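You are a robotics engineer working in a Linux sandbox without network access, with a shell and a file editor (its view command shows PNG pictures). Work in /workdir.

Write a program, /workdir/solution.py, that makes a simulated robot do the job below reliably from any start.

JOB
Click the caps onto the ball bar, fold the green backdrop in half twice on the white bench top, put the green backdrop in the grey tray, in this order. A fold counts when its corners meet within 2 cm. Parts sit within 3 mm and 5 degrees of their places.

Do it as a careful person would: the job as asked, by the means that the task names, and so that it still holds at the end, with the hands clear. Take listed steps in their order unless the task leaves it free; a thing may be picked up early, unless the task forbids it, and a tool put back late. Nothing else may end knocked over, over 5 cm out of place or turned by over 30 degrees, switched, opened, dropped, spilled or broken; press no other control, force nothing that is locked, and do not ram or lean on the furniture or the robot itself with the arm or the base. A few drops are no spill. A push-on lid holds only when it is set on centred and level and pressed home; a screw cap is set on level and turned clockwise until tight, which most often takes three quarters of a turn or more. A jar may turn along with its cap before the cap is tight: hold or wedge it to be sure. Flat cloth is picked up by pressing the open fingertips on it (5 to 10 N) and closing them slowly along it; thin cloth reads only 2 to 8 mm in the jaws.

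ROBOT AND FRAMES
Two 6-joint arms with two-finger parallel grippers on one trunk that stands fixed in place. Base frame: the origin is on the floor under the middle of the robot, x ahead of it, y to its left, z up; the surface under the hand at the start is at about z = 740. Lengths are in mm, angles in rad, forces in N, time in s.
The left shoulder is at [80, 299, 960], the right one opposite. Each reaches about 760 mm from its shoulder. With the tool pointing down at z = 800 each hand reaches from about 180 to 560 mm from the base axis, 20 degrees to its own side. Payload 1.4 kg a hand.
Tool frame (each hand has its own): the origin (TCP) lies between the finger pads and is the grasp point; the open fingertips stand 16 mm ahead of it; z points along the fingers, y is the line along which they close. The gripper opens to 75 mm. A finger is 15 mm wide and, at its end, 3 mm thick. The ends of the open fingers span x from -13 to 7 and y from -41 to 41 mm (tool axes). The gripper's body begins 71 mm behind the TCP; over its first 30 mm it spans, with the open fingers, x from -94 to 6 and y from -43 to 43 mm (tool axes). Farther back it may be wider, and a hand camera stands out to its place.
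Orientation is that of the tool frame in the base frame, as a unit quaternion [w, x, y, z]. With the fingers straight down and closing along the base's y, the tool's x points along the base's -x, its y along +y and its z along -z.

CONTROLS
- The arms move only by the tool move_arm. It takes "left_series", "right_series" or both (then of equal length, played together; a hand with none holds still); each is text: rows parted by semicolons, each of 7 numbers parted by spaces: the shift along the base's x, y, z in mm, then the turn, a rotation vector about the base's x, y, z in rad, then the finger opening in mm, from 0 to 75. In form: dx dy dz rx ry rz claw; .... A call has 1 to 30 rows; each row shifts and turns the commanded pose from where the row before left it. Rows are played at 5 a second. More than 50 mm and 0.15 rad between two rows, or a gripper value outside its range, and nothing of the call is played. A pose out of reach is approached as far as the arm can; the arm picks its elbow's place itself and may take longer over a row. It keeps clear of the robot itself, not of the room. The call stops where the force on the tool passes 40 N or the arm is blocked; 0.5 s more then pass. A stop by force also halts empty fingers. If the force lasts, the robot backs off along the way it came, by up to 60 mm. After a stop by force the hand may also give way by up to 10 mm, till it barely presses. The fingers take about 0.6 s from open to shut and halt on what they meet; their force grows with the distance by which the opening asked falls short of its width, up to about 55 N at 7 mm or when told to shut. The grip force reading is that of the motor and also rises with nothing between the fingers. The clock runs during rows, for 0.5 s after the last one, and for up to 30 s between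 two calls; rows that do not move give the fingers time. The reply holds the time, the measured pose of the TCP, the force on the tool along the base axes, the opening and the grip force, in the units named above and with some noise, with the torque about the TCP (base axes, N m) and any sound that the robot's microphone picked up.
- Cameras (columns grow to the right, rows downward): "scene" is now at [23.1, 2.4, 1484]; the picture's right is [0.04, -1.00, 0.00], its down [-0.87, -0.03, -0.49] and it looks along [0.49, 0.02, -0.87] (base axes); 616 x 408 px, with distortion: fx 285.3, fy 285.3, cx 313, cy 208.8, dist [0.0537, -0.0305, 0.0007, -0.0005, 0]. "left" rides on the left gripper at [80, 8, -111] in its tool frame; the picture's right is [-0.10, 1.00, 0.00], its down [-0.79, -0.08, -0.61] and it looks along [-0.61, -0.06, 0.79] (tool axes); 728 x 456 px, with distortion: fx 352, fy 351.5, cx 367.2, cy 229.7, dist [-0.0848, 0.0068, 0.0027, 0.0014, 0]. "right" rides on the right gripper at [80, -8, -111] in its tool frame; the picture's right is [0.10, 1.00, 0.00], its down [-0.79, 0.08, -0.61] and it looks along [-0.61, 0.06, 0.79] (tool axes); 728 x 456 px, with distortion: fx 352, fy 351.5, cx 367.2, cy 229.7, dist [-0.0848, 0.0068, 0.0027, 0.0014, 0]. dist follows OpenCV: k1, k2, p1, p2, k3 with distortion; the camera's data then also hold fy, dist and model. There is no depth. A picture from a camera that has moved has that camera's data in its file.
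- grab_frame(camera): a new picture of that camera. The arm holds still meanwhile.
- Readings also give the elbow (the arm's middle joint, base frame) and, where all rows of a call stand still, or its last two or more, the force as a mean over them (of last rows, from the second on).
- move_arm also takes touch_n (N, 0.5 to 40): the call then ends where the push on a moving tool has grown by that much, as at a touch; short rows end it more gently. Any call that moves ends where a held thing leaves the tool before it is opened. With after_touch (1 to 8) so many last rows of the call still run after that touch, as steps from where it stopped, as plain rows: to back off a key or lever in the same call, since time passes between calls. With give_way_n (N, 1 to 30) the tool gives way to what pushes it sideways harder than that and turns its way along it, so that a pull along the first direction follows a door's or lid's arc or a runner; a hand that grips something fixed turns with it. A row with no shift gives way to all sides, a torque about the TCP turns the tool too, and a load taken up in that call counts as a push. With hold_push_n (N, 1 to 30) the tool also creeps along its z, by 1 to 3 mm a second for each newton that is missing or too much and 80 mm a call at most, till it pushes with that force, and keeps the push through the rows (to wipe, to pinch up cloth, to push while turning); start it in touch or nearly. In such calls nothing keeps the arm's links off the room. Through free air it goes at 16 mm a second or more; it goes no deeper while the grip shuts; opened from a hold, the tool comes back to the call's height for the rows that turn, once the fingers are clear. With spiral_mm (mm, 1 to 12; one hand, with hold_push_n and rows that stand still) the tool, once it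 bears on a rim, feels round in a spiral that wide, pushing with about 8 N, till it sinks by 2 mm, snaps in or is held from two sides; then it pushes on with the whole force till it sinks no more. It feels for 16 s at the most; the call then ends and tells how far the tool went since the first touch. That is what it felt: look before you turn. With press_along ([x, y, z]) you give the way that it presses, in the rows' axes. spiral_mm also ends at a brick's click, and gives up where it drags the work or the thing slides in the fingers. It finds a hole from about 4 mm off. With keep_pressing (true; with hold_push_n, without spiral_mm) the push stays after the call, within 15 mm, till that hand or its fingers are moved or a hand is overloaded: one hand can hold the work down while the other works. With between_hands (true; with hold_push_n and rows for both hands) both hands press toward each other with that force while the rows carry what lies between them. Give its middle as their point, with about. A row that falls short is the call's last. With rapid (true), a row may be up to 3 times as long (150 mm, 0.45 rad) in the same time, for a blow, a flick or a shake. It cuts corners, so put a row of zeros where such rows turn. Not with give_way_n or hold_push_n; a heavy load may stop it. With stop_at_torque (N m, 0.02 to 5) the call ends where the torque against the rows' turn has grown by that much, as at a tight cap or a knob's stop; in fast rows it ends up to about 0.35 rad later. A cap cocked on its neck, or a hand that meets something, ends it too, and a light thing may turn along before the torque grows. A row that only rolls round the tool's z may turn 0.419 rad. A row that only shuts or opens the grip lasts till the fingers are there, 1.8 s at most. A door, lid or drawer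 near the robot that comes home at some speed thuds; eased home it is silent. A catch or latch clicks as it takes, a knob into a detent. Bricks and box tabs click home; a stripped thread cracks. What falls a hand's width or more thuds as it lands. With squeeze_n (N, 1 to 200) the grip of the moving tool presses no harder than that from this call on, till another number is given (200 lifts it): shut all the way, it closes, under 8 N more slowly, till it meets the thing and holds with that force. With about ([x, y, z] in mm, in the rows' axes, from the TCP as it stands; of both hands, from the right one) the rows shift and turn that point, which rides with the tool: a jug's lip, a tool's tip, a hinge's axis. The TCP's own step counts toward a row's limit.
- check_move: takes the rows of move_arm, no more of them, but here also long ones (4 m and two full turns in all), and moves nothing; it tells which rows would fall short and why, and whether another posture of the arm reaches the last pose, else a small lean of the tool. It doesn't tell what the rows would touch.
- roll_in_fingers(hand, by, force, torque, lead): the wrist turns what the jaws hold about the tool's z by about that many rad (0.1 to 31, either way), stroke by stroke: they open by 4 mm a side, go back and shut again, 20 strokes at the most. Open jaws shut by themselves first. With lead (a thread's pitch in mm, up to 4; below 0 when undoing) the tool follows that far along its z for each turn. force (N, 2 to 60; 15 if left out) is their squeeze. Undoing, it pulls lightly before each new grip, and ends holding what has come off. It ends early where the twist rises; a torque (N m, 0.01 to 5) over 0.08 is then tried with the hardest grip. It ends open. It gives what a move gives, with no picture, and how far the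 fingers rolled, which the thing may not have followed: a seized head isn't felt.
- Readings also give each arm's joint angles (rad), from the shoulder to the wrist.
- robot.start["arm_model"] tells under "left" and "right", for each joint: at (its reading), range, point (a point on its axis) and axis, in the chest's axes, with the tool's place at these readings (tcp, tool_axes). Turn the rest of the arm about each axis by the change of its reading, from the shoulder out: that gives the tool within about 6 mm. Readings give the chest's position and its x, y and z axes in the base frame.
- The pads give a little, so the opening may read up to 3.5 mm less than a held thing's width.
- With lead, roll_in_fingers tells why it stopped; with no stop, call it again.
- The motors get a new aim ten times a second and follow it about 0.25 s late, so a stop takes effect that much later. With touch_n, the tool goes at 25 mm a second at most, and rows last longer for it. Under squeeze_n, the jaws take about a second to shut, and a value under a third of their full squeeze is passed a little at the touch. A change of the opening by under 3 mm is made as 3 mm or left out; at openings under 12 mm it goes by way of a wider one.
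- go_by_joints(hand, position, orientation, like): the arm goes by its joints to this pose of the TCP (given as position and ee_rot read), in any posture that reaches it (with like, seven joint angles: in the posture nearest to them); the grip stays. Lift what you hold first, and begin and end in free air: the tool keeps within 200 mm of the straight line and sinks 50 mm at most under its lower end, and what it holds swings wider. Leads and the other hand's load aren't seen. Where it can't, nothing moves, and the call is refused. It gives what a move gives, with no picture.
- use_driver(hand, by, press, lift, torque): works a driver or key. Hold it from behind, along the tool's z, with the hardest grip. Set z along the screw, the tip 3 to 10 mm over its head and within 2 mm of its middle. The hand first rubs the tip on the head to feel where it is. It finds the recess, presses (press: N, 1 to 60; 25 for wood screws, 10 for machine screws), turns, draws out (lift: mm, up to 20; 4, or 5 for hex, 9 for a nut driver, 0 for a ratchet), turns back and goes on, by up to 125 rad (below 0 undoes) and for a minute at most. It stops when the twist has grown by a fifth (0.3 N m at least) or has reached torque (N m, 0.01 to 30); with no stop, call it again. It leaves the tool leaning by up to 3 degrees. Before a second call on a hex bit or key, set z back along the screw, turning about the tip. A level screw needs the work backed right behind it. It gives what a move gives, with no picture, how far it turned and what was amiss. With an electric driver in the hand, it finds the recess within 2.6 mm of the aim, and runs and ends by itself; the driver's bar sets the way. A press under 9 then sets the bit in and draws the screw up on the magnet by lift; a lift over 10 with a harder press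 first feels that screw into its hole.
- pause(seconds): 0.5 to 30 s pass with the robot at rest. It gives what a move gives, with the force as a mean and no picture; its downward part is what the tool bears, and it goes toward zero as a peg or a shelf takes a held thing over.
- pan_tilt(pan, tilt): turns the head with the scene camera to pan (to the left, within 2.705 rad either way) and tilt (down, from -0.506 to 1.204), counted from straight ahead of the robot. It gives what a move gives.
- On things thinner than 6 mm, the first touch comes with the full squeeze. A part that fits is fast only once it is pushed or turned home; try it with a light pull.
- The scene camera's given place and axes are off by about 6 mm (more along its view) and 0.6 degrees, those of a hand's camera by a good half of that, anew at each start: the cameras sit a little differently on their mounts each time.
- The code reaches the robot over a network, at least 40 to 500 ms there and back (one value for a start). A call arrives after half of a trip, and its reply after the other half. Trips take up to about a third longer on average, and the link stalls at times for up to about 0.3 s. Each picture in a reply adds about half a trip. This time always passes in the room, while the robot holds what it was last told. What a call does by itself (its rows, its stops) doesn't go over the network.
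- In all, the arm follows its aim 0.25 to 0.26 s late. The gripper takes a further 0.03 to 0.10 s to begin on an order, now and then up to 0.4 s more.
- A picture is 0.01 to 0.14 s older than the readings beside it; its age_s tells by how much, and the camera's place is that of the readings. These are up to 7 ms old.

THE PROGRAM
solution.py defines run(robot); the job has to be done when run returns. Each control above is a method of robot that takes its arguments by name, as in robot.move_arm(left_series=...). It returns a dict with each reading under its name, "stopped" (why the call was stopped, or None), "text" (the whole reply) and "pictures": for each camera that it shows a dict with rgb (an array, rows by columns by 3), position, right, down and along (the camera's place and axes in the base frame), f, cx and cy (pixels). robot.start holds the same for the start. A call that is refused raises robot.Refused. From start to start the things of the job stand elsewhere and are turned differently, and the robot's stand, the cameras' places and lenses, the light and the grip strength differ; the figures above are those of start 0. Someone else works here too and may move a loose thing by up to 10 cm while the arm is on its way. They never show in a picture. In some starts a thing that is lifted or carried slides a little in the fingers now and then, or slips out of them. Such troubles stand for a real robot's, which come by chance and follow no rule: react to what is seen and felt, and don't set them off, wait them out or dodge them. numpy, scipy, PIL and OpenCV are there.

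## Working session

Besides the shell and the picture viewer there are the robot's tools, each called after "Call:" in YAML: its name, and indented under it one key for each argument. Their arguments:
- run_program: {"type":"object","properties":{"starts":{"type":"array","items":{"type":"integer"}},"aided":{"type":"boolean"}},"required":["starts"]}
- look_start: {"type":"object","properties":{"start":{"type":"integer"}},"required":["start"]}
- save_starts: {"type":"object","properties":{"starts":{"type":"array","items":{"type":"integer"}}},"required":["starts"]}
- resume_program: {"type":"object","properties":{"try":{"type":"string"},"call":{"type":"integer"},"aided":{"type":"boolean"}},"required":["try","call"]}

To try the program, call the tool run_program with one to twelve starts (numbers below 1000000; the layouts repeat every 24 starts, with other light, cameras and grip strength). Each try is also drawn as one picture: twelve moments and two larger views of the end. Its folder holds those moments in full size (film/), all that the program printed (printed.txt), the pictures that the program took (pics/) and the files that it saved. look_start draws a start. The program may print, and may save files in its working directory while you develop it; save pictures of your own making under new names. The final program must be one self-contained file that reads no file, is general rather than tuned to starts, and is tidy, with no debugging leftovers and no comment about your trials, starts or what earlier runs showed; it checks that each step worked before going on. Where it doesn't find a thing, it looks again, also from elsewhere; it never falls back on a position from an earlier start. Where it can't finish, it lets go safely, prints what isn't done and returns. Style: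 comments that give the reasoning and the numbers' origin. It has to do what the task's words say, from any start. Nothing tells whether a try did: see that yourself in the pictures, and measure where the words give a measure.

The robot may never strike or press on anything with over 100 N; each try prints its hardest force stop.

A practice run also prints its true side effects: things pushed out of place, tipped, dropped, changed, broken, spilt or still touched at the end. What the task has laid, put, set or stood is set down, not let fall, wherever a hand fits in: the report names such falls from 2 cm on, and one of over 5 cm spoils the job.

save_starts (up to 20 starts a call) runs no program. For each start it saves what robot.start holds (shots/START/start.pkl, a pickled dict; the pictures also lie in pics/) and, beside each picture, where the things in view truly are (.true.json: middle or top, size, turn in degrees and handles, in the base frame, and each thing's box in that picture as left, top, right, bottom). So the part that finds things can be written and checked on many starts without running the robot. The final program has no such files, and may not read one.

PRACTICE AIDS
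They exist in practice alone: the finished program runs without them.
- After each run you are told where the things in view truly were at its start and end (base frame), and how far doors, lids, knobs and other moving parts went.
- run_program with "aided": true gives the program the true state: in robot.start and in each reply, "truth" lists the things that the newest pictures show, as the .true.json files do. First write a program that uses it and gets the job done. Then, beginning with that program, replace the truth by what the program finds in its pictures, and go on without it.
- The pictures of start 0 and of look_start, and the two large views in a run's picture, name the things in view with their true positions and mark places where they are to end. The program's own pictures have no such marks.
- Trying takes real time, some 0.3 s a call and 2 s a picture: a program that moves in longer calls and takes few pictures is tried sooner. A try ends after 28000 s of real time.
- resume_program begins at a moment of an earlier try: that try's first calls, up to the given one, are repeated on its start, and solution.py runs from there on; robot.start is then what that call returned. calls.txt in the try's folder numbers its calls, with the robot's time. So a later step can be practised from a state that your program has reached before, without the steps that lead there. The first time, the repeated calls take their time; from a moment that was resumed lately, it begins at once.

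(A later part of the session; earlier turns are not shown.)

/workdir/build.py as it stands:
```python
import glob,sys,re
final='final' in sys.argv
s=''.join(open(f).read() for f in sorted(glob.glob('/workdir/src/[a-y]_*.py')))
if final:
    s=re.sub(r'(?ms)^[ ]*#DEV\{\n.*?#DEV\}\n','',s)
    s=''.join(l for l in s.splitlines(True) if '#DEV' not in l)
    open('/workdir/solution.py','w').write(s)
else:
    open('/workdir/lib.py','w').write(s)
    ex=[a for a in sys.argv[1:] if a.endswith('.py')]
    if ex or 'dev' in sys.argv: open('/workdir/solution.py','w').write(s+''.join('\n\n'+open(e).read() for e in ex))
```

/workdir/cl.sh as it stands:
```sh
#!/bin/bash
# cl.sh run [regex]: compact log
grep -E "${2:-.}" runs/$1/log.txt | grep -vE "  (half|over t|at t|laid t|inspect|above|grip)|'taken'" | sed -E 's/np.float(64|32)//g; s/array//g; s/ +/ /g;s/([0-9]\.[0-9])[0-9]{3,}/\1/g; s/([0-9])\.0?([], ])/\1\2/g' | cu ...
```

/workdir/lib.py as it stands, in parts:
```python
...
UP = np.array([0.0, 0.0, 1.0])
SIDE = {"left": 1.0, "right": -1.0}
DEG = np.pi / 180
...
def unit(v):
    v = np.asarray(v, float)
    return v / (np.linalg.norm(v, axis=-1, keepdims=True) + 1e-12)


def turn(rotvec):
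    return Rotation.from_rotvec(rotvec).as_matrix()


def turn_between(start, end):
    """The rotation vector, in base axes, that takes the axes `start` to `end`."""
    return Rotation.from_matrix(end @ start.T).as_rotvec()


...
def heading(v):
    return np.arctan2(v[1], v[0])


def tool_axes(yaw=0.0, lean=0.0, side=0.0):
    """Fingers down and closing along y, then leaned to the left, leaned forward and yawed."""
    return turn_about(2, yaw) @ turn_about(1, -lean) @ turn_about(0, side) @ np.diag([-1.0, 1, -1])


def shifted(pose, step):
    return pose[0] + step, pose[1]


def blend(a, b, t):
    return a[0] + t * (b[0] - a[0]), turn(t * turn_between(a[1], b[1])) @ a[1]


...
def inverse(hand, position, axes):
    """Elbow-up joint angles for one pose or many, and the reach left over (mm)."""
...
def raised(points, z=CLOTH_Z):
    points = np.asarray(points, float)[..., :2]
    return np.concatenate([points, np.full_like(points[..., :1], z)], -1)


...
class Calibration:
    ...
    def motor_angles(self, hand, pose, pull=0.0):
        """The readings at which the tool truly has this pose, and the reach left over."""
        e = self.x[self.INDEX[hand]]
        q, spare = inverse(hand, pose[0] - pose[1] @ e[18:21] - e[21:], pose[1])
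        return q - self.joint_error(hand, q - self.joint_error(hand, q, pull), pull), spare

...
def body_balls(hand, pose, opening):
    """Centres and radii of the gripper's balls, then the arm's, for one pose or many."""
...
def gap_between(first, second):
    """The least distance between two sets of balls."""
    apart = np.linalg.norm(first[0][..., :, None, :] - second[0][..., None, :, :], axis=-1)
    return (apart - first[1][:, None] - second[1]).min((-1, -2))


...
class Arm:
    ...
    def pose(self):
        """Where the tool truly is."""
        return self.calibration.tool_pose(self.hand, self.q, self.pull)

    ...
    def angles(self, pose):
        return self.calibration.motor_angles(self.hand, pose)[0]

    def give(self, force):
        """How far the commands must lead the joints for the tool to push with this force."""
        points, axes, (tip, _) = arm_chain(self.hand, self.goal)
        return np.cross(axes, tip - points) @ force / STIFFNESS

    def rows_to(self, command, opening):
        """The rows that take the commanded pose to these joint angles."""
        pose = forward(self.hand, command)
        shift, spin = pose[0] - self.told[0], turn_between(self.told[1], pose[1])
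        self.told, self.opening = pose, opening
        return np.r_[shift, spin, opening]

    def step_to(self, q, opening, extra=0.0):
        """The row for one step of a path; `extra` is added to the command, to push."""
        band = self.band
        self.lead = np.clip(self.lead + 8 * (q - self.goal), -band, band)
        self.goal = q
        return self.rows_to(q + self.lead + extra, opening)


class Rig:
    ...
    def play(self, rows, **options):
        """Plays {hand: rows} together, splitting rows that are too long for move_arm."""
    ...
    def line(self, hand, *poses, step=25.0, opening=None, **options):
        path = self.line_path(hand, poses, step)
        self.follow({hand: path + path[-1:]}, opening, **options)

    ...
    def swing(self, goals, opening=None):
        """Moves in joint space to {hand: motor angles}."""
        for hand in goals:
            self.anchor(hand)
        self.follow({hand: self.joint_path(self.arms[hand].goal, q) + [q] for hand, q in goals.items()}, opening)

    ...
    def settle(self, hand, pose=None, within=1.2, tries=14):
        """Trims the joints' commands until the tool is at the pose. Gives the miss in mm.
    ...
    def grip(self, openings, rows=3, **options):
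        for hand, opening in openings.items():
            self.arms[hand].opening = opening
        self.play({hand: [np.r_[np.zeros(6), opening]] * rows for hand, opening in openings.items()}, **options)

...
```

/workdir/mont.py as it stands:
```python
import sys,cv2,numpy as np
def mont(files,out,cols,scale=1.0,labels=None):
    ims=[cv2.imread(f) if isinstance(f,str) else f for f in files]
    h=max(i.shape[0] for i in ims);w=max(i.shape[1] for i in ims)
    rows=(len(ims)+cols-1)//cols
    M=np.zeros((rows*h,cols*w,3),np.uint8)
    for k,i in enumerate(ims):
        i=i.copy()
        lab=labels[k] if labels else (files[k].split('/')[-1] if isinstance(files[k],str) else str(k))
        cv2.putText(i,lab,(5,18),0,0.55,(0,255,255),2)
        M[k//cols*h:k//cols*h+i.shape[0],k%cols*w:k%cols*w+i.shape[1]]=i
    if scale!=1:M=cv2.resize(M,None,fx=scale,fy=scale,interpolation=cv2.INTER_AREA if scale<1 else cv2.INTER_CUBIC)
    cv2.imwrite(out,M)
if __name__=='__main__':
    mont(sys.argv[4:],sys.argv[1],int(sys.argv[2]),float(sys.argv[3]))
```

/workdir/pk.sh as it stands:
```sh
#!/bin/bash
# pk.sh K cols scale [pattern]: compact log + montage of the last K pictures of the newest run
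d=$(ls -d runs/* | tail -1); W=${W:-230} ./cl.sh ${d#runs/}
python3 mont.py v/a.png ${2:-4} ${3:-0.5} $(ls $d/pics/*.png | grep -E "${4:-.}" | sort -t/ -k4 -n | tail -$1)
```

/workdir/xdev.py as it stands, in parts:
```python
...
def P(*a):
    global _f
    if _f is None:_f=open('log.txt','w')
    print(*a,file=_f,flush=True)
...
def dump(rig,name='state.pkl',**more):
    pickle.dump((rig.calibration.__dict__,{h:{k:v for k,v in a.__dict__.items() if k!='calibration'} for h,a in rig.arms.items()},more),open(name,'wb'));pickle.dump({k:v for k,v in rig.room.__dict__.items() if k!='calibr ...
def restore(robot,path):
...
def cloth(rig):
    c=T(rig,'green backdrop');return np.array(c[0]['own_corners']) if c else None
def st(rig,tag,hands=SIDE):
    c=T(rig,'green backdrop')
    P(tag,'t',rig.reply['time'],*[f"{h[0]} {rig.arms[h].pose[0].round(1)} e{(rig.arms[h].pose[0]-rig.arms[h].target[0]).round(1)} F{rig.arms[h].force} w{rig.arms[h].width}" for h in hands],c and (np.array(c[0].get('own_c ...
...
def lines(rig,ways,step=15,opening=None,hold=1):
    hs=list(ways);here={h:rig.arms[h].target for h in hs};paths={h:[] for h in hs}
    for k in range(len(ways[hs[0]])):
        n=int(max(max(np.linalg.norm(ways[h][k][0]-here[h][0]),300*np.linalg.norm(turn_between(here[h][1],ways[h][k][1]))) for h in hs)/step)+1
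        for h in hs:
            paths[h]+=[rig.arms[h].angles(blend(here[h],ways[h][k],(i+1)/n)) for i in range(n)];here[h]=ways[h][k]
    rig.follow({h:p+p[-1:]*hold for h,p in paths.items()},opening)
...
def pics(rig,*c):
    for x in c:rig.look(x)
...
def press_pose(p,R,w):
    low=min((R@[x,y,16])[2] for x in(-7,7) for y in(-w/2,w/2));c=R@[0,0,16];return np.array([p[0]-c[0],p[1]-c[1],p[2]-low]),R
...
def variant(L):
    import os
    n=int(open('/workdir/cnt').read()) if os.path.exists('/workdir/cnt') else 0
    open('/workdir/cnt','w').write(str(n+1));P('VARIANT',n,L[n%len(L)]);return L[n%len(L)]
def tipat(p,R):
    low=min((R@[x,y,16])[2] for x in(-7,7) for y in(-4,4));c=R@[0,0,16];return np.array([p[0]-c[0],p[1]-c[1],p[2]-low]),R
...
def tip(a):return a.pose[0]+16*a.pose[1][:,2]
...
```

View /workdir/v/a.png

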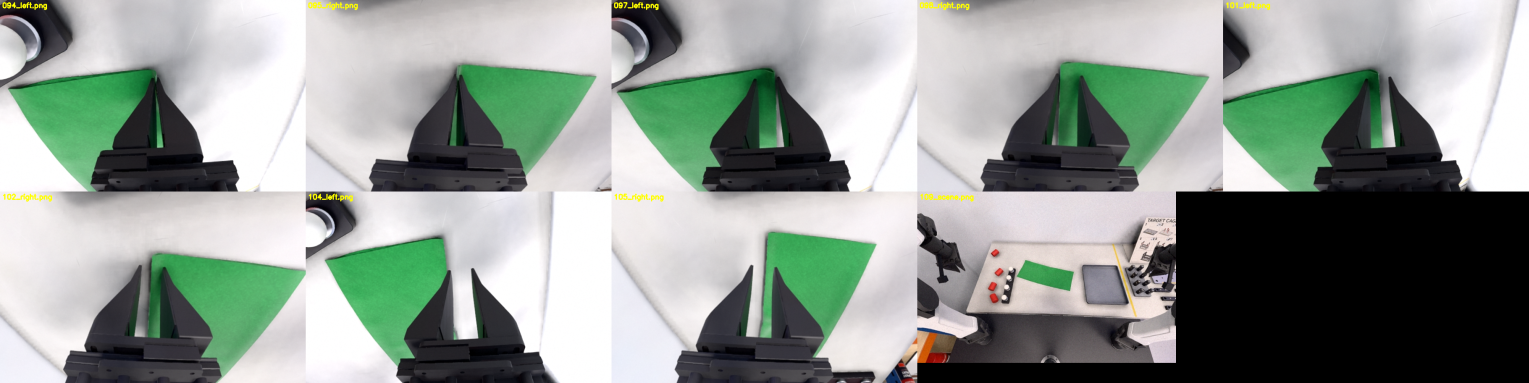

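```bash
cd /workdir && cat >> xdev.py <<'E'
def press_down(rig,poses,ws,F):
    "ws {hand:opening}; gives poses at the height reached"
    hs=list(poses)
    for z in((18,14,11),):
        rows={h:[rig.arms[h].step_to(rig.arms[h].angles(blend(rig.arms[h].target,shifted(poses[h],11*UP),t)),ws[h]) for t in(.25,.33,.5,1,1)] for h in hs}
        rig.play(rows)
    for h in hs:rig.settle(h,shifted(poses[h],11*UP),within=1.2,tries=3)
    rows={}
    for h in hs:
        a=rig.arms[h];rows[h]=[a.step_to(a.angles(shifted(poses[h],z*UP)),ws[h]) for z in(7,3,0)];e=a.give(-F*UP)
        rows[h]+=[a.step_to(a.goal,ws[h],e*t) for t in(.5,1,1)]
    rig.play(rows)
    for h in hs:P('press',h,rig.arms[h].pose[0]-poses[h][0],turn_between(poses[h][1],rig.arms[h].pose[1])/DEG,rig.arms[h].force[2])
    return {h:shifted(poses[h],(rig.arms[h].pose[0][2]-poses[h][0][2])*UP) for h in hs}
def close_steps(rig,series):
    cmd={h:inverse(h,*rig.arms[h].told)[0] for h in series}
    for xs in zip(*series.values()):
        try:rig.play({h:[np.r_[np.zeros(6),x]] for h,x in zip(series,xs)})
        except Stopped:P('S');rig.play({h:[rig.arms[h].rows_to(cmd[h],x)] for h,x in zip(series,xs)})
    for h in series:rig.arms[h].opening=series[h][-1]
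def gap(rig):return round(gap_between(*[body_balls(h,rig.arms[h].pose,rig.arms[h].width) for h in SIDE]))
E
cat > x48.py <<'E'
def run(robot):
    wn,wm=variant([(30,50)]);F=13
    rig=restore(robot,'/workdir/runs/092_start0/state.pkl');cal=rig.calibration
    C=cloth(rig);r=rig.arms['right'];l=rig.arms['left'];v=unit(C[0]+C[3]-C[1]-C[2]);v[2]=0;u=np.cross(v,UP);yaw=heading(u)
    N=raised(C[2:].mean(0),742);Rn=tool_axes(yaw+np.pi,-33*DEG)
    poses={'right':press_pose(N+18*u,Rn,75),'left':press_pose(N+128*u,tool_axes(yaw,21*DEG),wm)}
    P([cal.motor_angles(h,p) for h,p in poses.items()])
    rig.swing({'left':l.angles(shifted(poses['left'],np.array([30,100,60])))},opening=wm)
    rig.swing({'right':r.angles(shifted(poses['right'],np.array([0,-100,120])))},opening=75)
    lines(rig,{'right':[shifted(poses['right'],40*UP)]});pics(rig,'right')
    lines(rig,{'left':[shifted(poses['left'],40*UP)]})
    poses=press_down(rig,poses,{'right':75,'left':wm},F);P('gap',gap(rig));pics(rig,'right','left')
    close_steps(rig,{'right':np.linspace(75,wn,7)[1:],'left':list(np.linspace(wm,15,6)[1:])+[0]});st(rig,'shut');pics(rig,'right','left')
    p=shifted(poses['right'],3*UP);lines(rig,{'right':[p]});rig.grip({'right':wn+10},rows=1)
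    lines(rig,{'right':[shifted(p,-38*u)]},step=6);st(rig,'out');pics(rig,'right','left')
    dump(rig,poses=poses,u=u,v=v,N=N)
E
rm -f cnt; python3 build.py xdev.py x48.py
```

```text
(no output)
```

Call:
resume_program:
  try: "092_start0"
  call: 86
  aided: true

```text
start 0: the program crashed; ended at 185 s after 27 calls; force stops 0; side effects: bd cloth is still touched; picture: runs/093_start0/film.png
truly, at the start (base frame, mm): sphere cap middle [653.0, 451.0, 759.0], turned -31.0 degrees; sphere cap middle [361.0, 394.0, 759.0], turned 169.0 degrees; sphere cap middle [281.0, 362.0, 759.0], turned -144.0 degrees; sphere cap middle [476.0, 379.0, 759.0], turned 149.0 degrees; green backdrop middle [440.0, 44.0, 741.0], its own corners [[278.0, 225.0, 741.0], [296.0, -154.0, 741.0], [604.0, -137.0, 741.0], [582.0, 241.0, 742.0]], 98% lying open; white bench top top [498.0, -295.0, 740.0], turned -90.0 degrees; tray top [412.0, -342.0, 744.0], turned -90.0 degrees; ball bar middle [383.0, 290.0, 771.0], turned -90.0 degrees; grey tray middle [412.0, -342.0, 752.0], turned -90.0 degrees
truly, at the end (base frame, mm): sphere cap middle [653.0, 451.0, 759.0], turned -31.0 degrees; sphere cap middle [361.0, 394.0, 759.0], turned 169.0 degrees; sphere cap middle [476.0, 379.0, 759.0], turned 149.0 degrees; green backdrop middle [480.0, 48.0, 744.0], its own corners [[456.0, 231.0, 741.0], [370.0, -99.0, 742.0], [374.0, -98.0, 741.0], [463.0, 227.0, 741.0]], 44% lying open; white bench top top [498.0, -295.0, 740.0], turned -90.0 degrees; tray top [412.0, -342.0, 744.0], turned -90.0 degrees; ball bar middle [383.0, 290.0, 771.0], turned -90.0 degrees; grey tray middle [412.0, -342.0, 752.0], turned -90.0 degrees
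Traceback (most recent call last):
  File "solution.py", line 1932, in run
    p=shifted(poses['right'],3*UP);lines(rig,{'right':[p]});rig.grip({'right':wn+10},rows=1)
                                   ~~~~~^^^^^^^^^^^^^^^^^^^
  File "solution.py", line 1702, in lines
    rig.follow({h:p+p[-1:]*hold for h,p in paths.items()},opening)
    ~~~~~~~~~~^^^^^^^^^^^^^^^^^^^^^^^^^^^^^^^^^^^^^^^^^^^^^^^^^^^^
  File "solution.py", line 1011, in follow
    self.play({hand: [self.arms[hand].step_to(q, self.arms[hand].opening if opening is None else opening)
    ~~~~~~~~~^^^^^^^^^^^^^^^^^^^^^^^^^^^^^^^^^^^^^^^^^^^^^^^^^^^^^^^^^^^^^^^^^^^^^^^^^^^^^^^^^^^^^^^^^^^^
  File "solution.py", line 993, in play
    raise Stopped(self.reply["stopped"] or "a pose was out of reach")
<run_path>.Stopped: a pose was out of reach
```

```bash
cd /workdir && ./pk.sh 7 4 0.55; tail -1 $(ls -d runs/* | tail -1)/calls.txt | cut -c1-100
```

```text
VARIANT 0 (30, 50)
[(([ 1.02, 1.04, 1.4 , 0.52, 2.09, -1.91]), (87.1)), (([0.54, 1.09, 1.04, 0.61, 1.66, 0.23]), (38.9))]
press right [-2.05 -0.28 3.5 ] [-0.08 0.08 -0.53] 19.2
press left [-3.76 1.52 -1.96] [-0.14 0.94 0.02] 17.8
gap 11
 REPLY 173.9 ['stopped in row 1 (left hand): the held thing left the tool; the commanded pose is now the measured one']
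S
 REPLY 176.5 ['stopped in row 1 (left hand): the held thing left the tool; the commanded pose is now the measured one']
S
shut t 183.3 l [524.4 33.1 755 ] e[-2.4 0.2 -6.7] F[-6.5 2.7 18.9] w3.7 r [421.5 61 759.8] e[-1.5 0.9 -6.3] F[-3.2 -3 20.2] w28.2 ([[456, 231, 741], [370, -98, 742], [373, -97, 741], [463, 227, 741]], 765, 0.44)
 REPLY 185.2 ['right hand out of reach, approached as far as the arm can: row 3 (row 3: the arm would meet the other arm; short by 25 mm and 0.052 rad)']
113 185.2 s move_arm
```

View /workdir/v/a.png

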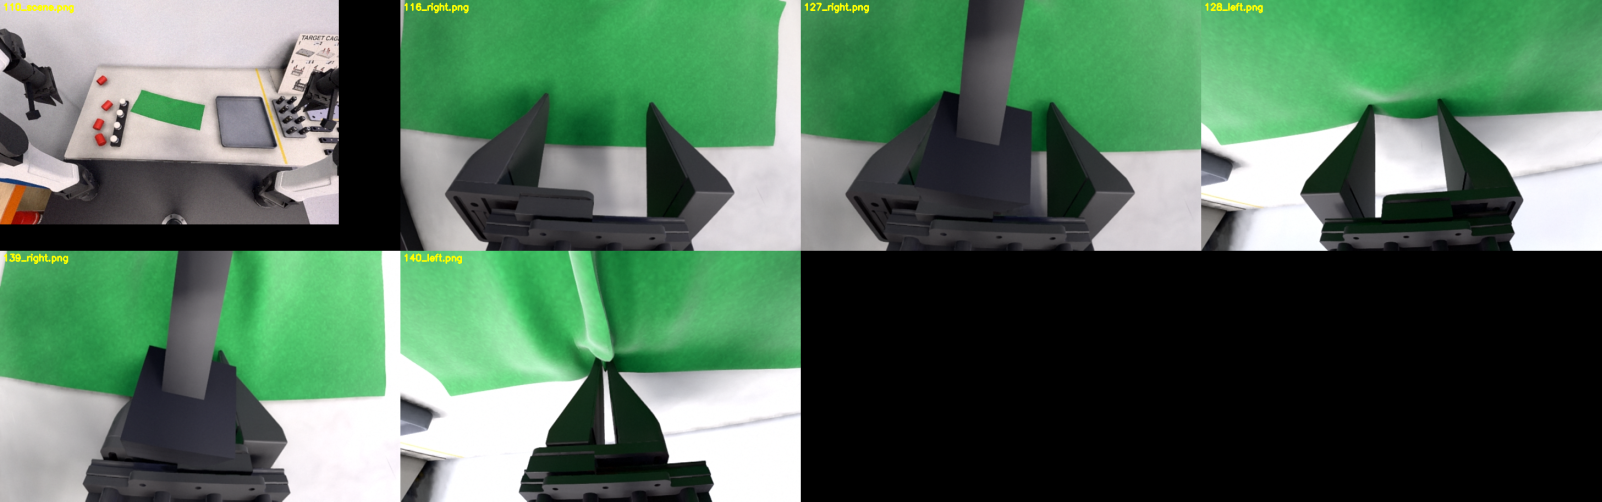

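```bash
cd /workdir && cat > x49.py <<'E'
def run(robot):
    wn,d=variant([(25,70),(30,20)]);F=13
    rig=restore(robot,'/workdir/runs/092_start0/state.pkl');cal=rig.calibration
    C=cloth(rig);r=rig.arms['right'];l=rig.arms['left'];v=unit(C[0]+C[3]-C[1]-C[2]);v[2]=0;u=np.cross(v,UP);yaw=heading(u)
    N=raised(C[2:].mean(0),742);Rn=tool_axes(yaw+np.pi,-33*DEG)
    poses={'right':press_pose(N+d*u,Rn,75)}
    rig.swing({'right':r.angles(shifted(poses['right'],np.array([0,-100,120])))},opening=75)
    lines(rig,{'right':[shifted(poses['right'],40*UP)]})
    poses=press_down(rig,poses,{'right':75},F)
    close_steps(rig,{'right':np.linspace(75,wn,7)[1:]});st(rig,'shut');pics(rig,'right')
    p=shifted(poses['right'],5*UP);lines(rig,{'right':[p]},step=4);rig.grip({'right':wn+14},rows=1)
    lines(rig,{'right':[shifted(p,50*UP)]},step=10);st(rig,'out');pics(rig,'right')
    dump(rig,poses=poses,u=u,v=v,N=N)
    rig.swing({'right':r.angles(shifted(p,np.array([0,-250,150])))})
    rig.swing({'left':l.angles(tipat(N+20*u+45*UP,tool_axes(yaw,35*DEG)))},opening=75);pics(rig,'left')
    lines(rig,{'left':[tipat(N+110*u+65*UP,tool_axes(yaw,30*DEG))]});pics(rig,'left');st(rig,'end')
E
rm -f cnt; python3 build.py xdev.py x49.py
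```

```text
(no output)
```

Call:
resume_program:
  try: "092_start0"
  call: 86
  aided: true

```text
start 0: the program crashed; ended at 148 s after 2 calls; force stops 0; side effects: none; picture: runs/094_start0/film.png
truly, at the start (base frame, mm): sphere cap middle [653.0, 451.0, 759.0], turned -31.0 degrees; sphere cap middle [361.0, 394.0, 759.0], turned 169.0 degrees; sphere cap middle [281.0, 362.0, 759.0], turned -144.0 degrees; sphere cap middle [476.0, 379.0, 759.0], turned 149.0 degrees; green backdrop middle [440.0, 44.0, 741.0], its own corners [[278.0, 225.0, 741.0], [296.0, -154.0, 741.0], [604.0, -137.0, 741.0], [582.0, 241.0, 742.0]], 98% lying open; white bench top top [498.0, -295.0, 740.0], turned -90.0 degrees; tray top [412.0, -342.0, 744.0], turned -90.0 degrees; ball bar middle [383.0, 290.0, 771.0], turned -90.0 degrees; grey tray middle [412.0, -342.0, 752.0], turned -90.0 degrees
truly, at the end (base frame, mm): sphere cap middle [653.0, 451.0, 759.0], turned -31.0 degrees; sphere cap middle [361.0, 394.0, 759.0], turned 169.0 degrees; sphere cap middle [281.0, 362.0, 759.0], turned -144.0 degrees; sphere cap middle [476.0, 379.0, 759.0], turned 149.0 degrees; green backdrop middle [472.0, 48.0, 742.0], its own corners [[453.0, 254.0, 741.0], [351.0, -121.0, 742.0], [358.0, -121.0, 741.0], [461.0, 250.0, 741.0]], 51% lying open; white bench top top [498.0, -295.0, 740.0], turned -90.0 degrees; tray top [412.0, -342.0, 744.0], turned -90.0 degrees; ball bar middle [383.0, 290.0, 771.0], turned -90.0 degrees; grey tray middle [412.0, -342.0, 752.0], turned -90.0 degrees
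Traceback (most recent call last):
  File "solution.py", line 1925, in run
    rig.swing({'right':r.angles(shifted(poses['right'],np.array([0,-100,120])))},opening=75)
    ~~~~~~~~~^^^^^^^^^^^^^^^^^^^^^^^^^^^^^^^^^^^^^^^^^^^^^^^^^^^^^^^^^^^^^^^^^^^^^^^^^^^^^^^
  File "solution.py", line 1037, in swing
    self.follow({hand: self.joint_path(self.arms[hand].goal, q) + [q] for hand, q in goals.items()}, opening)
    ~~~~~~~~~~~^^^^^^^^^^^^^^^^^^^^^^^^^^^^^^^^^^^^^^^^^^^^^^^^^^^^^^^^^^^^^^^^^^^^^^^^^^^^^^^^^^^^^^^^^^^^^^
  File "solution.py", line 1011, in follow
    self.play({hand: [self.arms[hand].step_to(q, self.arms[hand].opening if opening is None else opening)
    ~~~~~~~~~^^^^^^^^^^^^^^^^^^^^^^^^^^^^^^^^^^^^^^^^^^^^^^^^^^^^^^^^^^^^^^^^^^^^^^^^^^^^^^^^^^^^^^^^^^^^
  File "solution.py", line 993, in play
    raise Stopped(self.reply["stopped"] or "a pose was out of reach")
<run_path>.Stopped: a pose was out of reach
```

Call:
resume_program:
  try: "092_start0"
  call: 86
  aided: true

```text
start 0: the program crashed; ended at 149 s after 2 calls; force stops 0; side effects: none; picture: runs/095_start0/film.png
truly, at the start (base frame, mm): sphere cap middle [653.0, 451.0, 759.0], turned -31.0 degrees; sphere cap middle [361.0, 394.0, 759.0], turned 169.0 degrees; sphere cap middle [281.0, 362.0, 759.0], turned -144.0 degrees; sphere cap middle [476.0, 379.0, 759.0], turned 149.0 degrees; green backdrop middle [440.0, 44.0, 741.0], its own corners [[278.0, 225.0, 741.0], [296.0, -154.0, 741.0], [604.0, -137.0, 741.0], [582.0, 241.0, 742.0]], 98% lying open; white bench top top [498.0, -295.0, 740.0], turned -90.0 degrees; tray top [412.0, -342.0, 744.0], turned -90.0 degrees; ball bar middle [383.0, 290.0, 771.0], turned -90.0 degrees; grey tray middle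 [412.0, -342.0, 752.0], turned -90.0 degrees
truly, at the end (base frame, mm): sphere cap middle [653.0, 451.0, 759.0], turned -31.0 degrees; sphere cap middle [361.0, 394.0, 759.0], turned 169.0 degrees; sphere cap middle [281.0, 362.0, 759.0], turned -144.0 degrees; sphere cap middle [476.0, 379.0, 759.0], turned 149.0 degrees; green backdrop middle [472.0, 48.0, 742.0], its own corners [[453.0, 254.0, 741.0], [351.0, -121.0, 742.0], [358.0, -121.0, 741.0], [461.0, 250.0, 741.0]], 51% lying open; white bench top top [498.0, -295.0, 740.0], turned -90.0 degrees; tray top [412.0, -342.0, 744.0], turned -90.0 degrees; ball bar middle [383.0, 290.0, 771.0], turned -90.0 degrees; grey tray middle [412.0, -342.0, 752.0], turned -90.0 degrees
Traceback (most recent call last):
  File "solution.py", line 1925, in run
    rig.swing({'right':r.angles(shifted(poses['right'],np.array([0,-100,120])))},opening=75)
    ~~~~~~~~~^^^^^^^^^^^^^^^^^^^^^^^^^^^^^^^^^^^^^^^^^^^^^^^^^^^^^^^^^^^^^^^^^^^^^^^^^^^^^^^
  File "solution.py", line 1037, in swing
    self.follow({hand: self.joint_path(self.arms[hand].goal, q) + [q] for hand, q in goals.items()}, opening)
    ~~~~~~~~~~~^^^^^^^^^^^^^^^^^^^^^^^^^^^^^^^^^^^^^^^^^^^^^^^^^^^^^^^^^^^^^^^^^^^^^^^^^^^^^^^^^^^^^^^^^^^^^^
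  File "solution.py", line 1011, in follow
    self.play({hand: [self.arms[hand].step_to(q, self.arms[hand].opening if opening is None else opening)
    ~~~~~~~~~^^^^^^^^^^^^^^^^^^^^^^^^^^^^^^^^^^^^^^^^^^^^^^^^^^^^^^^^^^^^^^^^^^^^^^^^^^^^^^^^^^^^^^^^^^^^
  File "solution.py", line 993, in play
    raise Stopped(self.reply["stopped"] or "a pose was out of reach")
<run_path>.Stopped: a pose was out of reach
```

```bash
cd /workdir && cat > p2.sh <<'E'
#!/bin/bash
# p2.sh NRUNS K cols scale [regex]: logs + montage of the last K pictures of each of the newest runs
F=""
for d in $(ls -d runs/* | tail -$1); do W=${W:-230} ./cl.sh ${d#runs/} "${5:-.}"; F="$F $(ls $d/pics/*.png | sort -t/ -k4 -n | tail -$2)"; done
python3 mont.py v/a.png $3 $4 $F
E
chmod +x p2.sh; ./p2.sh 2 4 4 0.55
```

```text
VARIANT 0 (25, 70)
 REPLY 148 ['right hand out of reach, approached as far as the arm can: row 4 (row 4: joint 6 at its end (1 is at the shoulder); short by 5 mm and 0.035 rad)']
VARIANT 1 (30, 20)
 REPLY 149.3 ['right hand out of reach, approached as far as the arm can: row 10 (row 10: joint 6 at its end (1 is at the shoulder); short by 5 mm and 0.035 rad)']
```

View /workdir/v/a.png

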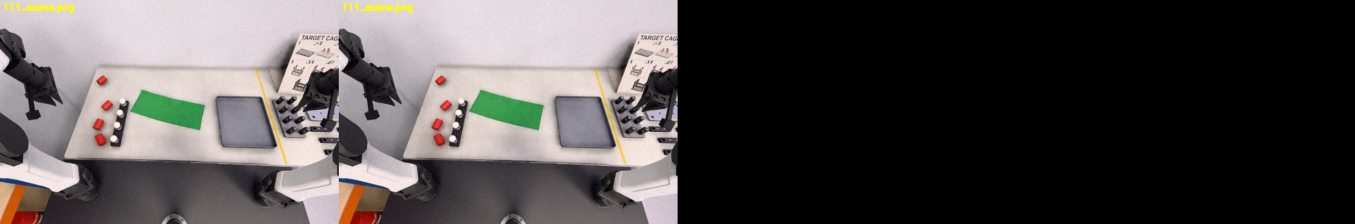

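```bash
cd /workdir && cat build.py && cat > xend.py <<'E'
_run=run
def run(robot):
    import traceback
    try:_run(robot)
    except Exception as e:P('EXC',repr(e)[:200],[f'{f.name}:{f.line[:70]}' for f in traceback.extract_tb(e.__traceback__)[1:3]])
E
cat > b.sh <<'E'
#!/bin/bash
cd /workdir; rm -f cnt; python3 build.py xdev.py $@ xend.py
E
chmod +x b.sh
sed -i "s/Rn=tool_axes(yaw+np.pi,-33\*DEG)/Rn=tool_axes(yaw+np.pi,-33*DEG) if d<40 else tool_axes(yaw,33*DEG)/; s/np.array(\[0,-100,120\])/np.array([-20,0,120])/; s/rig.swing({'right':r.angles(shifted(p,np.array(\[0,-250,150\])))})/rig.swing({'right':r.angles(PARK['right'])})/" x49.py; ./b.sh x49.py
```

```text
import glob,sys,re
final='final' in sys.argv
s=''.join(open(f).read() for f in sorted(glob.glob('/workdir/src/[a-y]_*.py')))
if final:
    s=re.sub(r'(?ms)^[ ]*#DEV\{\n.*?#DEV\}\n','',s)
    s=''.join(l for l in s.splitlines(True) if '#DEV' not in l)
    open('/workdir/solution.py','w').write(s)
else:
    open('/workdir/lib.py','w').write(s)
    ex=[a for a in sys.argv[1:] if a.endswith('.py')]
    if ex or 'dev' in sys.argv: open('/workdir/solution.py','w').write(s+''.join('\n\n'+open(e).read() for e in ex))
```

Call:
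resume_program:
  try: "092_start0"
  call: 86
  aided: true

```text
start 0: the program ran to its end; ended at 175 s after 22 calls; force stops 0; side effects: none; picture: runs/096_start0/film.png
truly, at the start (base frame, mm): sphere cap middle [653.0, 451.0, 759.0], turned -31.0 degrees; sphere cap middle [361.0, 394.0, 759.0], turned 169.0 degrees; sphere cap middle [281.0, 362.0, 759.0], turned -144.0 degrees; sphere cap middle [476.0, 379.0, 759.0], turned 149.0 degrees; green backdrop middle [440.0, 44.0, 741.0], its own corners [[278.0, 225.0, 741.0], [296.0, -154.0, 741.0], [604.0, -137.0, 741.0], [582.0, 241.0, 742.0]], 98% lying open; white bench top top [498.0, -295.0, 740.0], turned -90.0 degrees; tray top [412.0, -342.0, 744.0], turned -90.0 degrees; ball bar middle [383.0, 290.0, 771.0], turned -90.0 degrees; grey tray middle [412.0, -342.0, 752.0], turned -90.0 degrees
truly, at the end (base frame, mm): sphere cap middle [281.0, 362.0, 759.0], turned -144.0 degrees; green backdrop middle [472.0, 46.0, 744.0], its own corners [[449.0, 233.0, 741.0], [357.0, -102.0, 742.0], [363.0, -102.0, 741.0], [457.0, 229.0, 741.0]], 45% lying open; white bench top top [498.0, -295.0, 740.0], turned -90.0 degrees; tray top [412.0, -342.0, 744.0], turned -90.0 degrees; hexagon post middle [351.0, -546.0, 776.0], turned -90.0 degrees; hexagon post middle [409.0, -546.0, 776.0], turned -90.0 degrees; hexagon post middle [351.0, -604.0, 776.0], turned -90.0 degrees; hexagon post middle [467.0, -546.0, 776.0], turned -90.0 degrees; grey tray middle [412.0, -342.0, 752.0], turned -90.0 degrees; hexagon post middle [409.0, -604.0, 776.0], turned -90.0 degrees; ball bar middle [383.0, 290.0, 771.0], turned -90.0 degrees; post holder middle [438.0, -575.0, 747.0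], turned -90.0 degrees; hexagon post middle [467.0, -604.0, 776.0], turned -90.0 degrees; hexagon post middle [525.0, -546.0, 776.0], turned -90.0 degrees; hexagon post middle [525.0, -604.0, 776.0], turned -90.0 degrees; short cage bar middle [376.0, -712.0, 748.0], turned -90.0 degrees
```

Call:
resume_program:
  try: "092_start0"
  call: 86
  aided: true

```text
start 0: the program ran to its end; ended at 183 s after 24 calls; force stops 0; side effects: none; picture: runs/097_start0/film.png
truly, at the start (base frame, mm): sphere cap middle [653.0, 451.0, 759.0], turned -31.0 degrees; sphere cap middle [361.0, 394.0, 759.0], turned 169.0 degrees; sphere cap middle [281.0, 362.0, 759.0], turned -144.0 degrees; sphere cap middle [476.0, 379.0, 759.0], turned 149.0 degrees; green backdrop middle [440.0, 44.0, 741.0], its own corners [[278.0, 225.0, 741.0], [296.0, -154.0, 741.0], [604.0, -137.0, 741.0], [582.0, 241.0, 742.0]], 98% lying open; white bench top top [498.0, -295.0, 740.0], turned -90.0 degrees; tray top [412.0, -342.0, 744.0], turned -90.0 degrees; ball bar middle [383.0, 290.0, 771.0], turned -90.0 degrees; grey tray middle [412.0, -342.0, 752.0], turned -90.0 degrees
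truly, at the end (base frame, mm): sphere cap middle [281.0, 362.0, 759.0], turned -144.0 degrees; green backdrop middle [467.0, 54.0, 743.0], its own corners [[433.0, 244.0, 741.0], [341.0, -93.0, 742.0], [348.0, -94.0, 741.0], [441.0, 241.0, 741.0]], 48% lying open; white bench top top [498.0, -295.0, 740.0], turned -90.0 degrees; tray top [412.0, -342.0, 744.0], turned -90.0 degrees; hexagon post middle [351.0, -546.0, 776.0], turned -90.0 degrees; hexagon post middle [409.0, -546.0, 776.0], turned -90.0 degrees; hexagon post middle [351.0, -604.0, 776.0], turned -90.0 degrees; hexagon post middle [467.0, -546.0, 776.0], turned -90.0 degrees; grey tray middle [412.0, -342.0, 752.0], turned -90.0 degrees; hexagon post middle [409.0, -604.0, 776.0], turned -90.0 degrees; ball bar middle [383.0, 290.0, 771.0], turned -90.0 degrees; post holder middle [438.0, -575.0, 747.0], turned -90.0 degrees; hexagon post middle [467.0, -604.0, 776.0], turned -90.0 degrees; hexagon post middle [525.0, -546.0, 776.0], turned -90.0 degrees; hexagon post middle [525.0, -604.0, 776.0], turned -90.0 degrees; short cage bar middle [376.0, -712.0, 748.0], turned -90.0 degrees
```

```bash
cd /workdir && ./p2.sh 2 4 4 0.55
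```

```text
VARIANT 0 (25, 70)
press right [-3.85 0.81 1.85] [-0.53 0.39 0.48] 19.7
shut t 158.7 l [326.7 440.6 997 ] e[-3.5 0.8 -1.6] F[4.4 2.8 1.5] w20.1 r [467 49.7 760.8] e[-0.7 -0 -0 ] F[-4.8 -2.4 19 ] w25.2 ([[448, 230, 741], [358, -92, 742], [365, -93, 741], [455, 226, 741]], 780, 0.44)
out t 163.5 l [326.7 440.6 997.5] e[-3.5 0.7 -1.1] F[3.9 2.3 1.5] w20.1 r [467.3 48.1 809.1] e[-0.2 -1.4 -5.6] F[-0.5 -0.6 -4 ] w38.4 ([[449, 233, 741], [357, -102, 742], [363, -102, 741], [457, 229, 741]], 776, 0.45)
end t 174.6 l [508.3 38.1 824.1] e[-0.1 2.2 -2.6] F[-9.2 5.3 0.5] w74.8 r [ 330.1 -438.5 998.4] e[-1.1 1.1 -1.1] F[ 4.9 -1.9 3 ] w38.4 ([[449, 233, 741], [357, -102, 742], [363, -102, 741], [457, 229, 741]], 776, 0.45)
VARIANT 1 (30, 20)
press right [-1.35 3.53 3 ] [-0.31 -0.43 0.36] 18.5
shut t 161.8 l [326.7 440.6 997 ] e[-3.5 0.8 -1.6] F[4.1 1.1 1.7] w20.1 r [421.3 65.4 762.4] e[2.2 3 2 ] F[-3.2 -3.7 16.7] w28.2 ([[430, 237, 741], [342, -80, 742], [349, -81, 741], [438, 234, 741]], 770, 0.46)
out t 166.4 l [326.3 440.4 997.1] e[-3.8 0.6 -1.5] F[4.4 2.1 1 ] w20.1 r [419.4 60.6 812 ] e[ 0.3 -1.9 -4.2] F[-0.4 -0.3 -3.8] w44.2 ([[433, 244, 741], [341, -93, 742], [348, -94, 741], [441, 241, 741]], 766, 0.48)
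end t 183.1 l [508.2 37 825.9] e[-0.2 1.1 -0.8] F[-8.6 4.8 -0.5] w75.1 r [ 330.2 -437.6 996.7] e[-0.9 2.2 -2.9] F[ 5.7 -1.9 1.9] w44.2 ([[433, 244, 741], [341, -93, 742], [348, -94, 741], [441, 241, 741]], 766, 0.48)
```

View /workdir/v/a.png

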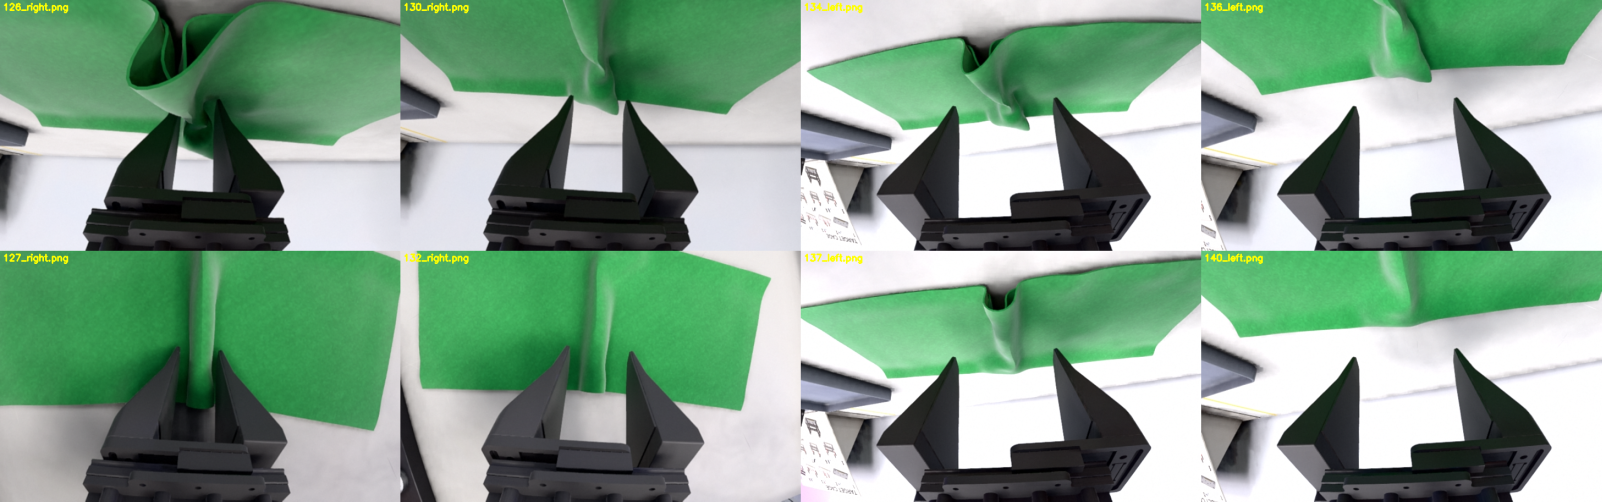

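```bash
cd /workdir && cat > x50.py <<'E'
def run(robot):
    wn,d,deep,wm=variant([(26,20,12,50)]);F=13
    rig=restore(robot,'/workdir/runs/092_start0/state.pkl');cal=rig.calibration
    C=cloth(rig);r=rig.arms['right'];l=rig.arms['left'];v=unit(C[0]+C[3]-C[1]-C[2]);v[2]=0;u=np.cross(v,UP);yaw=heading(u)
    N=raised(C[:2].mean(0),742);Rn=tool_axes(yaw+np.pi,-36*DEG)
    p0=press_pose(N+(d+4)*u,Rn,75)
    rig.swing({'right':r.angles(shifted(p0,np.array([-20,0,120])))},opening=75)
    lines(rig,{'right':[shifted(p0,40*UP)]})
    p=press_down(rig,{'right':p0},{'right':75},F)['right']
    close_steps(rig,{'right':np.linspace(75,wn,7)[1:]});st(rig,'shut',['right']);pics(rig,'right')
    p=(r.pose[0],p[1]);P('centre',(tip(r)-N)@v,(tip(r)-N)@u)
    lines(rig,{'right':[shifted(p,5*UP)]},step=3);rig.grip({'right':wn+8},rows=1)
    wi=28;out=shifted(p,-(d+4+6+10)*u+3*UP)
    lines(rig,{'right':[out]},step=6);out=shifted(out,(wi/2+2)*v)
    lines(rig,{'right':[out]},step=6,opening=wi);P(rig.settle('right',out,1.0));pics(rig,'right');dump(rig,p=p,u=u,v=v,N=N,out=out,yaw=yaw)
    inn=shifted(out,(10+deep)*u);lines(rig,{'right':[inn]},step=3);P(rig.settle('right',inn,1.5));pics(rig,'right');st(rig,'in',['right'])
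    ws=[24,20,16,12,0,0,0]
    try:rig.play({'right':[r.step_to(r.angles(shifted(inn,-(wi-max(k-2,2))/2*v)),k) for k in ws]})
    except Stopped:rig.grip({'right':0},rows=1)
    st(rig,'clamp',['right']);pics(rig,'right')
    tn=tip(r);Rt=turn(25*DEG*u)@Rn
    lines(rig,{'right':[shifted(r.target,10*UP),(tn+10*UP-16*Rt[:,2],Rt)]},step=10);st(rig,'tilt',['right']);pics(rig,'right')
    C=cloth(rig);P('mid',(C[:2].mean(0)-N)@v,(C[:2].mean(0)-N)@u)
    pm=press_pose(N+138*u,tool_axes(yaw,21*DEG),wm)
    rig.swing({'left':l.angles(shifted(pm,np.array([30,100,60])))},opening=wm);lines(rig,{'left':[shifted(pm,25*UP)]});P('gap',gap(rig));pics(rig,'left')
    dump(rig,'clamped.pkl',u=u,v=v,N=N,yaw=yaw,Rt=Rt)
E
./b.sh x50.py
```

```text
(no output)
```

Call:
resume_program:
  try: "092_start0"
  call: 86
  aided: true

```text
start 0: the program ran to its end; ended at 204 s after 46 calls; force stops 0; side effects: bd cloth is still touched; picture: runs/098_start0/film.png
truly, at the start (base frame, mm): sphere cap middle [653.0, 451.0, 759.0], turned -31.0 degrees; sphere cap middle [361.0, 394.0, 759.0], turned 169.0 degrees; sphere cap middle [281.0, 362.0, 759.0], turned -144.0 degrees; sphere cap middle [476.0, 379.0, 759.0], turned 149.0 degrees; green backdrop middle [440.0, 44.0, 741.0], its own corners [[278.0, 225.0, 741.0], [296.0, -154.0, 741.0], [604.0, -137.0, 741.0], [582.0, 241.0, 742.0]], 98% lying open; white bench top top [498.0, -295.0, 740.0], turned -90.0 degrees; tray top [412.0, -342.0, 744.0], turned -90.0 degrees; ball bar middle [383.0, 290.0, 771.0], turned -90.0 degrees; grey tray middle [412.0, -342.0, 752.0], turned -90.0 degrees
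truly, at the end (base frame, mm): sphere cap middle [653.0, 451.0, 759.0], turned -31.0 degrees; sphere cap middle [361.0, 394.0, 759.0], turned 169.0 degrees; sphere cap middle [281.0, 362.0, 759.0], turned -144.0 degrees; sphere cap middle [476.0, 379.0, 759.0], turned 149.0 degrees; green backdrop middle [435.0, 62.0, 744.0], its own corners [[373.0, 224.0, 741.0], [306.0, -59.0, 742.0], [313.0, -61.0, 741.0], [395.0, 234.0, 741.0]], 46% lying open; white bench top top [498.0, -295.0, 740.0], turned -90.0 degrees; tray top [412.0, -342.0, 744.0], turned -90.0 degrees; ball bar middle [383.0, 290.0, 771.0], turned -90.0 degrees; grey tray middle [412.0, -342.0, 752.0], turned -90.0 degrees
```

```bash
cd /workdir && ./p2.sh 1 6 3 0.7; tail -1 $(ls -d runs/* | tail -1)/calls.txt
```

```text
VARIANT 0 (26, 20, 12, 50)
press right [-2.42 1.52 3.89] [-0.19 -0.17 0.17] 20.0
shut t 161.1 r [415.9 65.9 763.1] e[0.7 2.3 2.7] F[-3.4 -4.2 18.2] w24.8 ([[429, 236, 741], [338, -79, 742], [345, -81, 741], [437, 233, 741]], 769, 0.46)
centre 3 23.1
2.9
2.8
in t 192.1 r [403.9 87.8 767.9] e[1.1 2.4 1.7] F[0.2 1.7 3.1] w28.6 ([[399, 252, 741], [308, -59, 742], [315, -61, 741], [409, 251, 741]], 768, 0.47)
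clamp t 194.1 r [400.3 74.5 768.4] e[2.8 0.1 3.5] F[ 1.5 4.1 -2.5] w3.7 ([[376, 224, 741], [308, -54, 742], [315, -56, 741], [398, 235, 741]], 772, 0.45)
tilt t 198.2 r [395.1 66.2 769.2] e[-2.6 -3.5 -7.3] F[ 2.6 6 -4.6] w3.7 ([[373, 223, 741], [306, -60, 742], [313, -61, 741], [395, 233, 741]], 773, 0.45)
mid -2 -64.2
gap 35
132 204.2 s grab_frame
```

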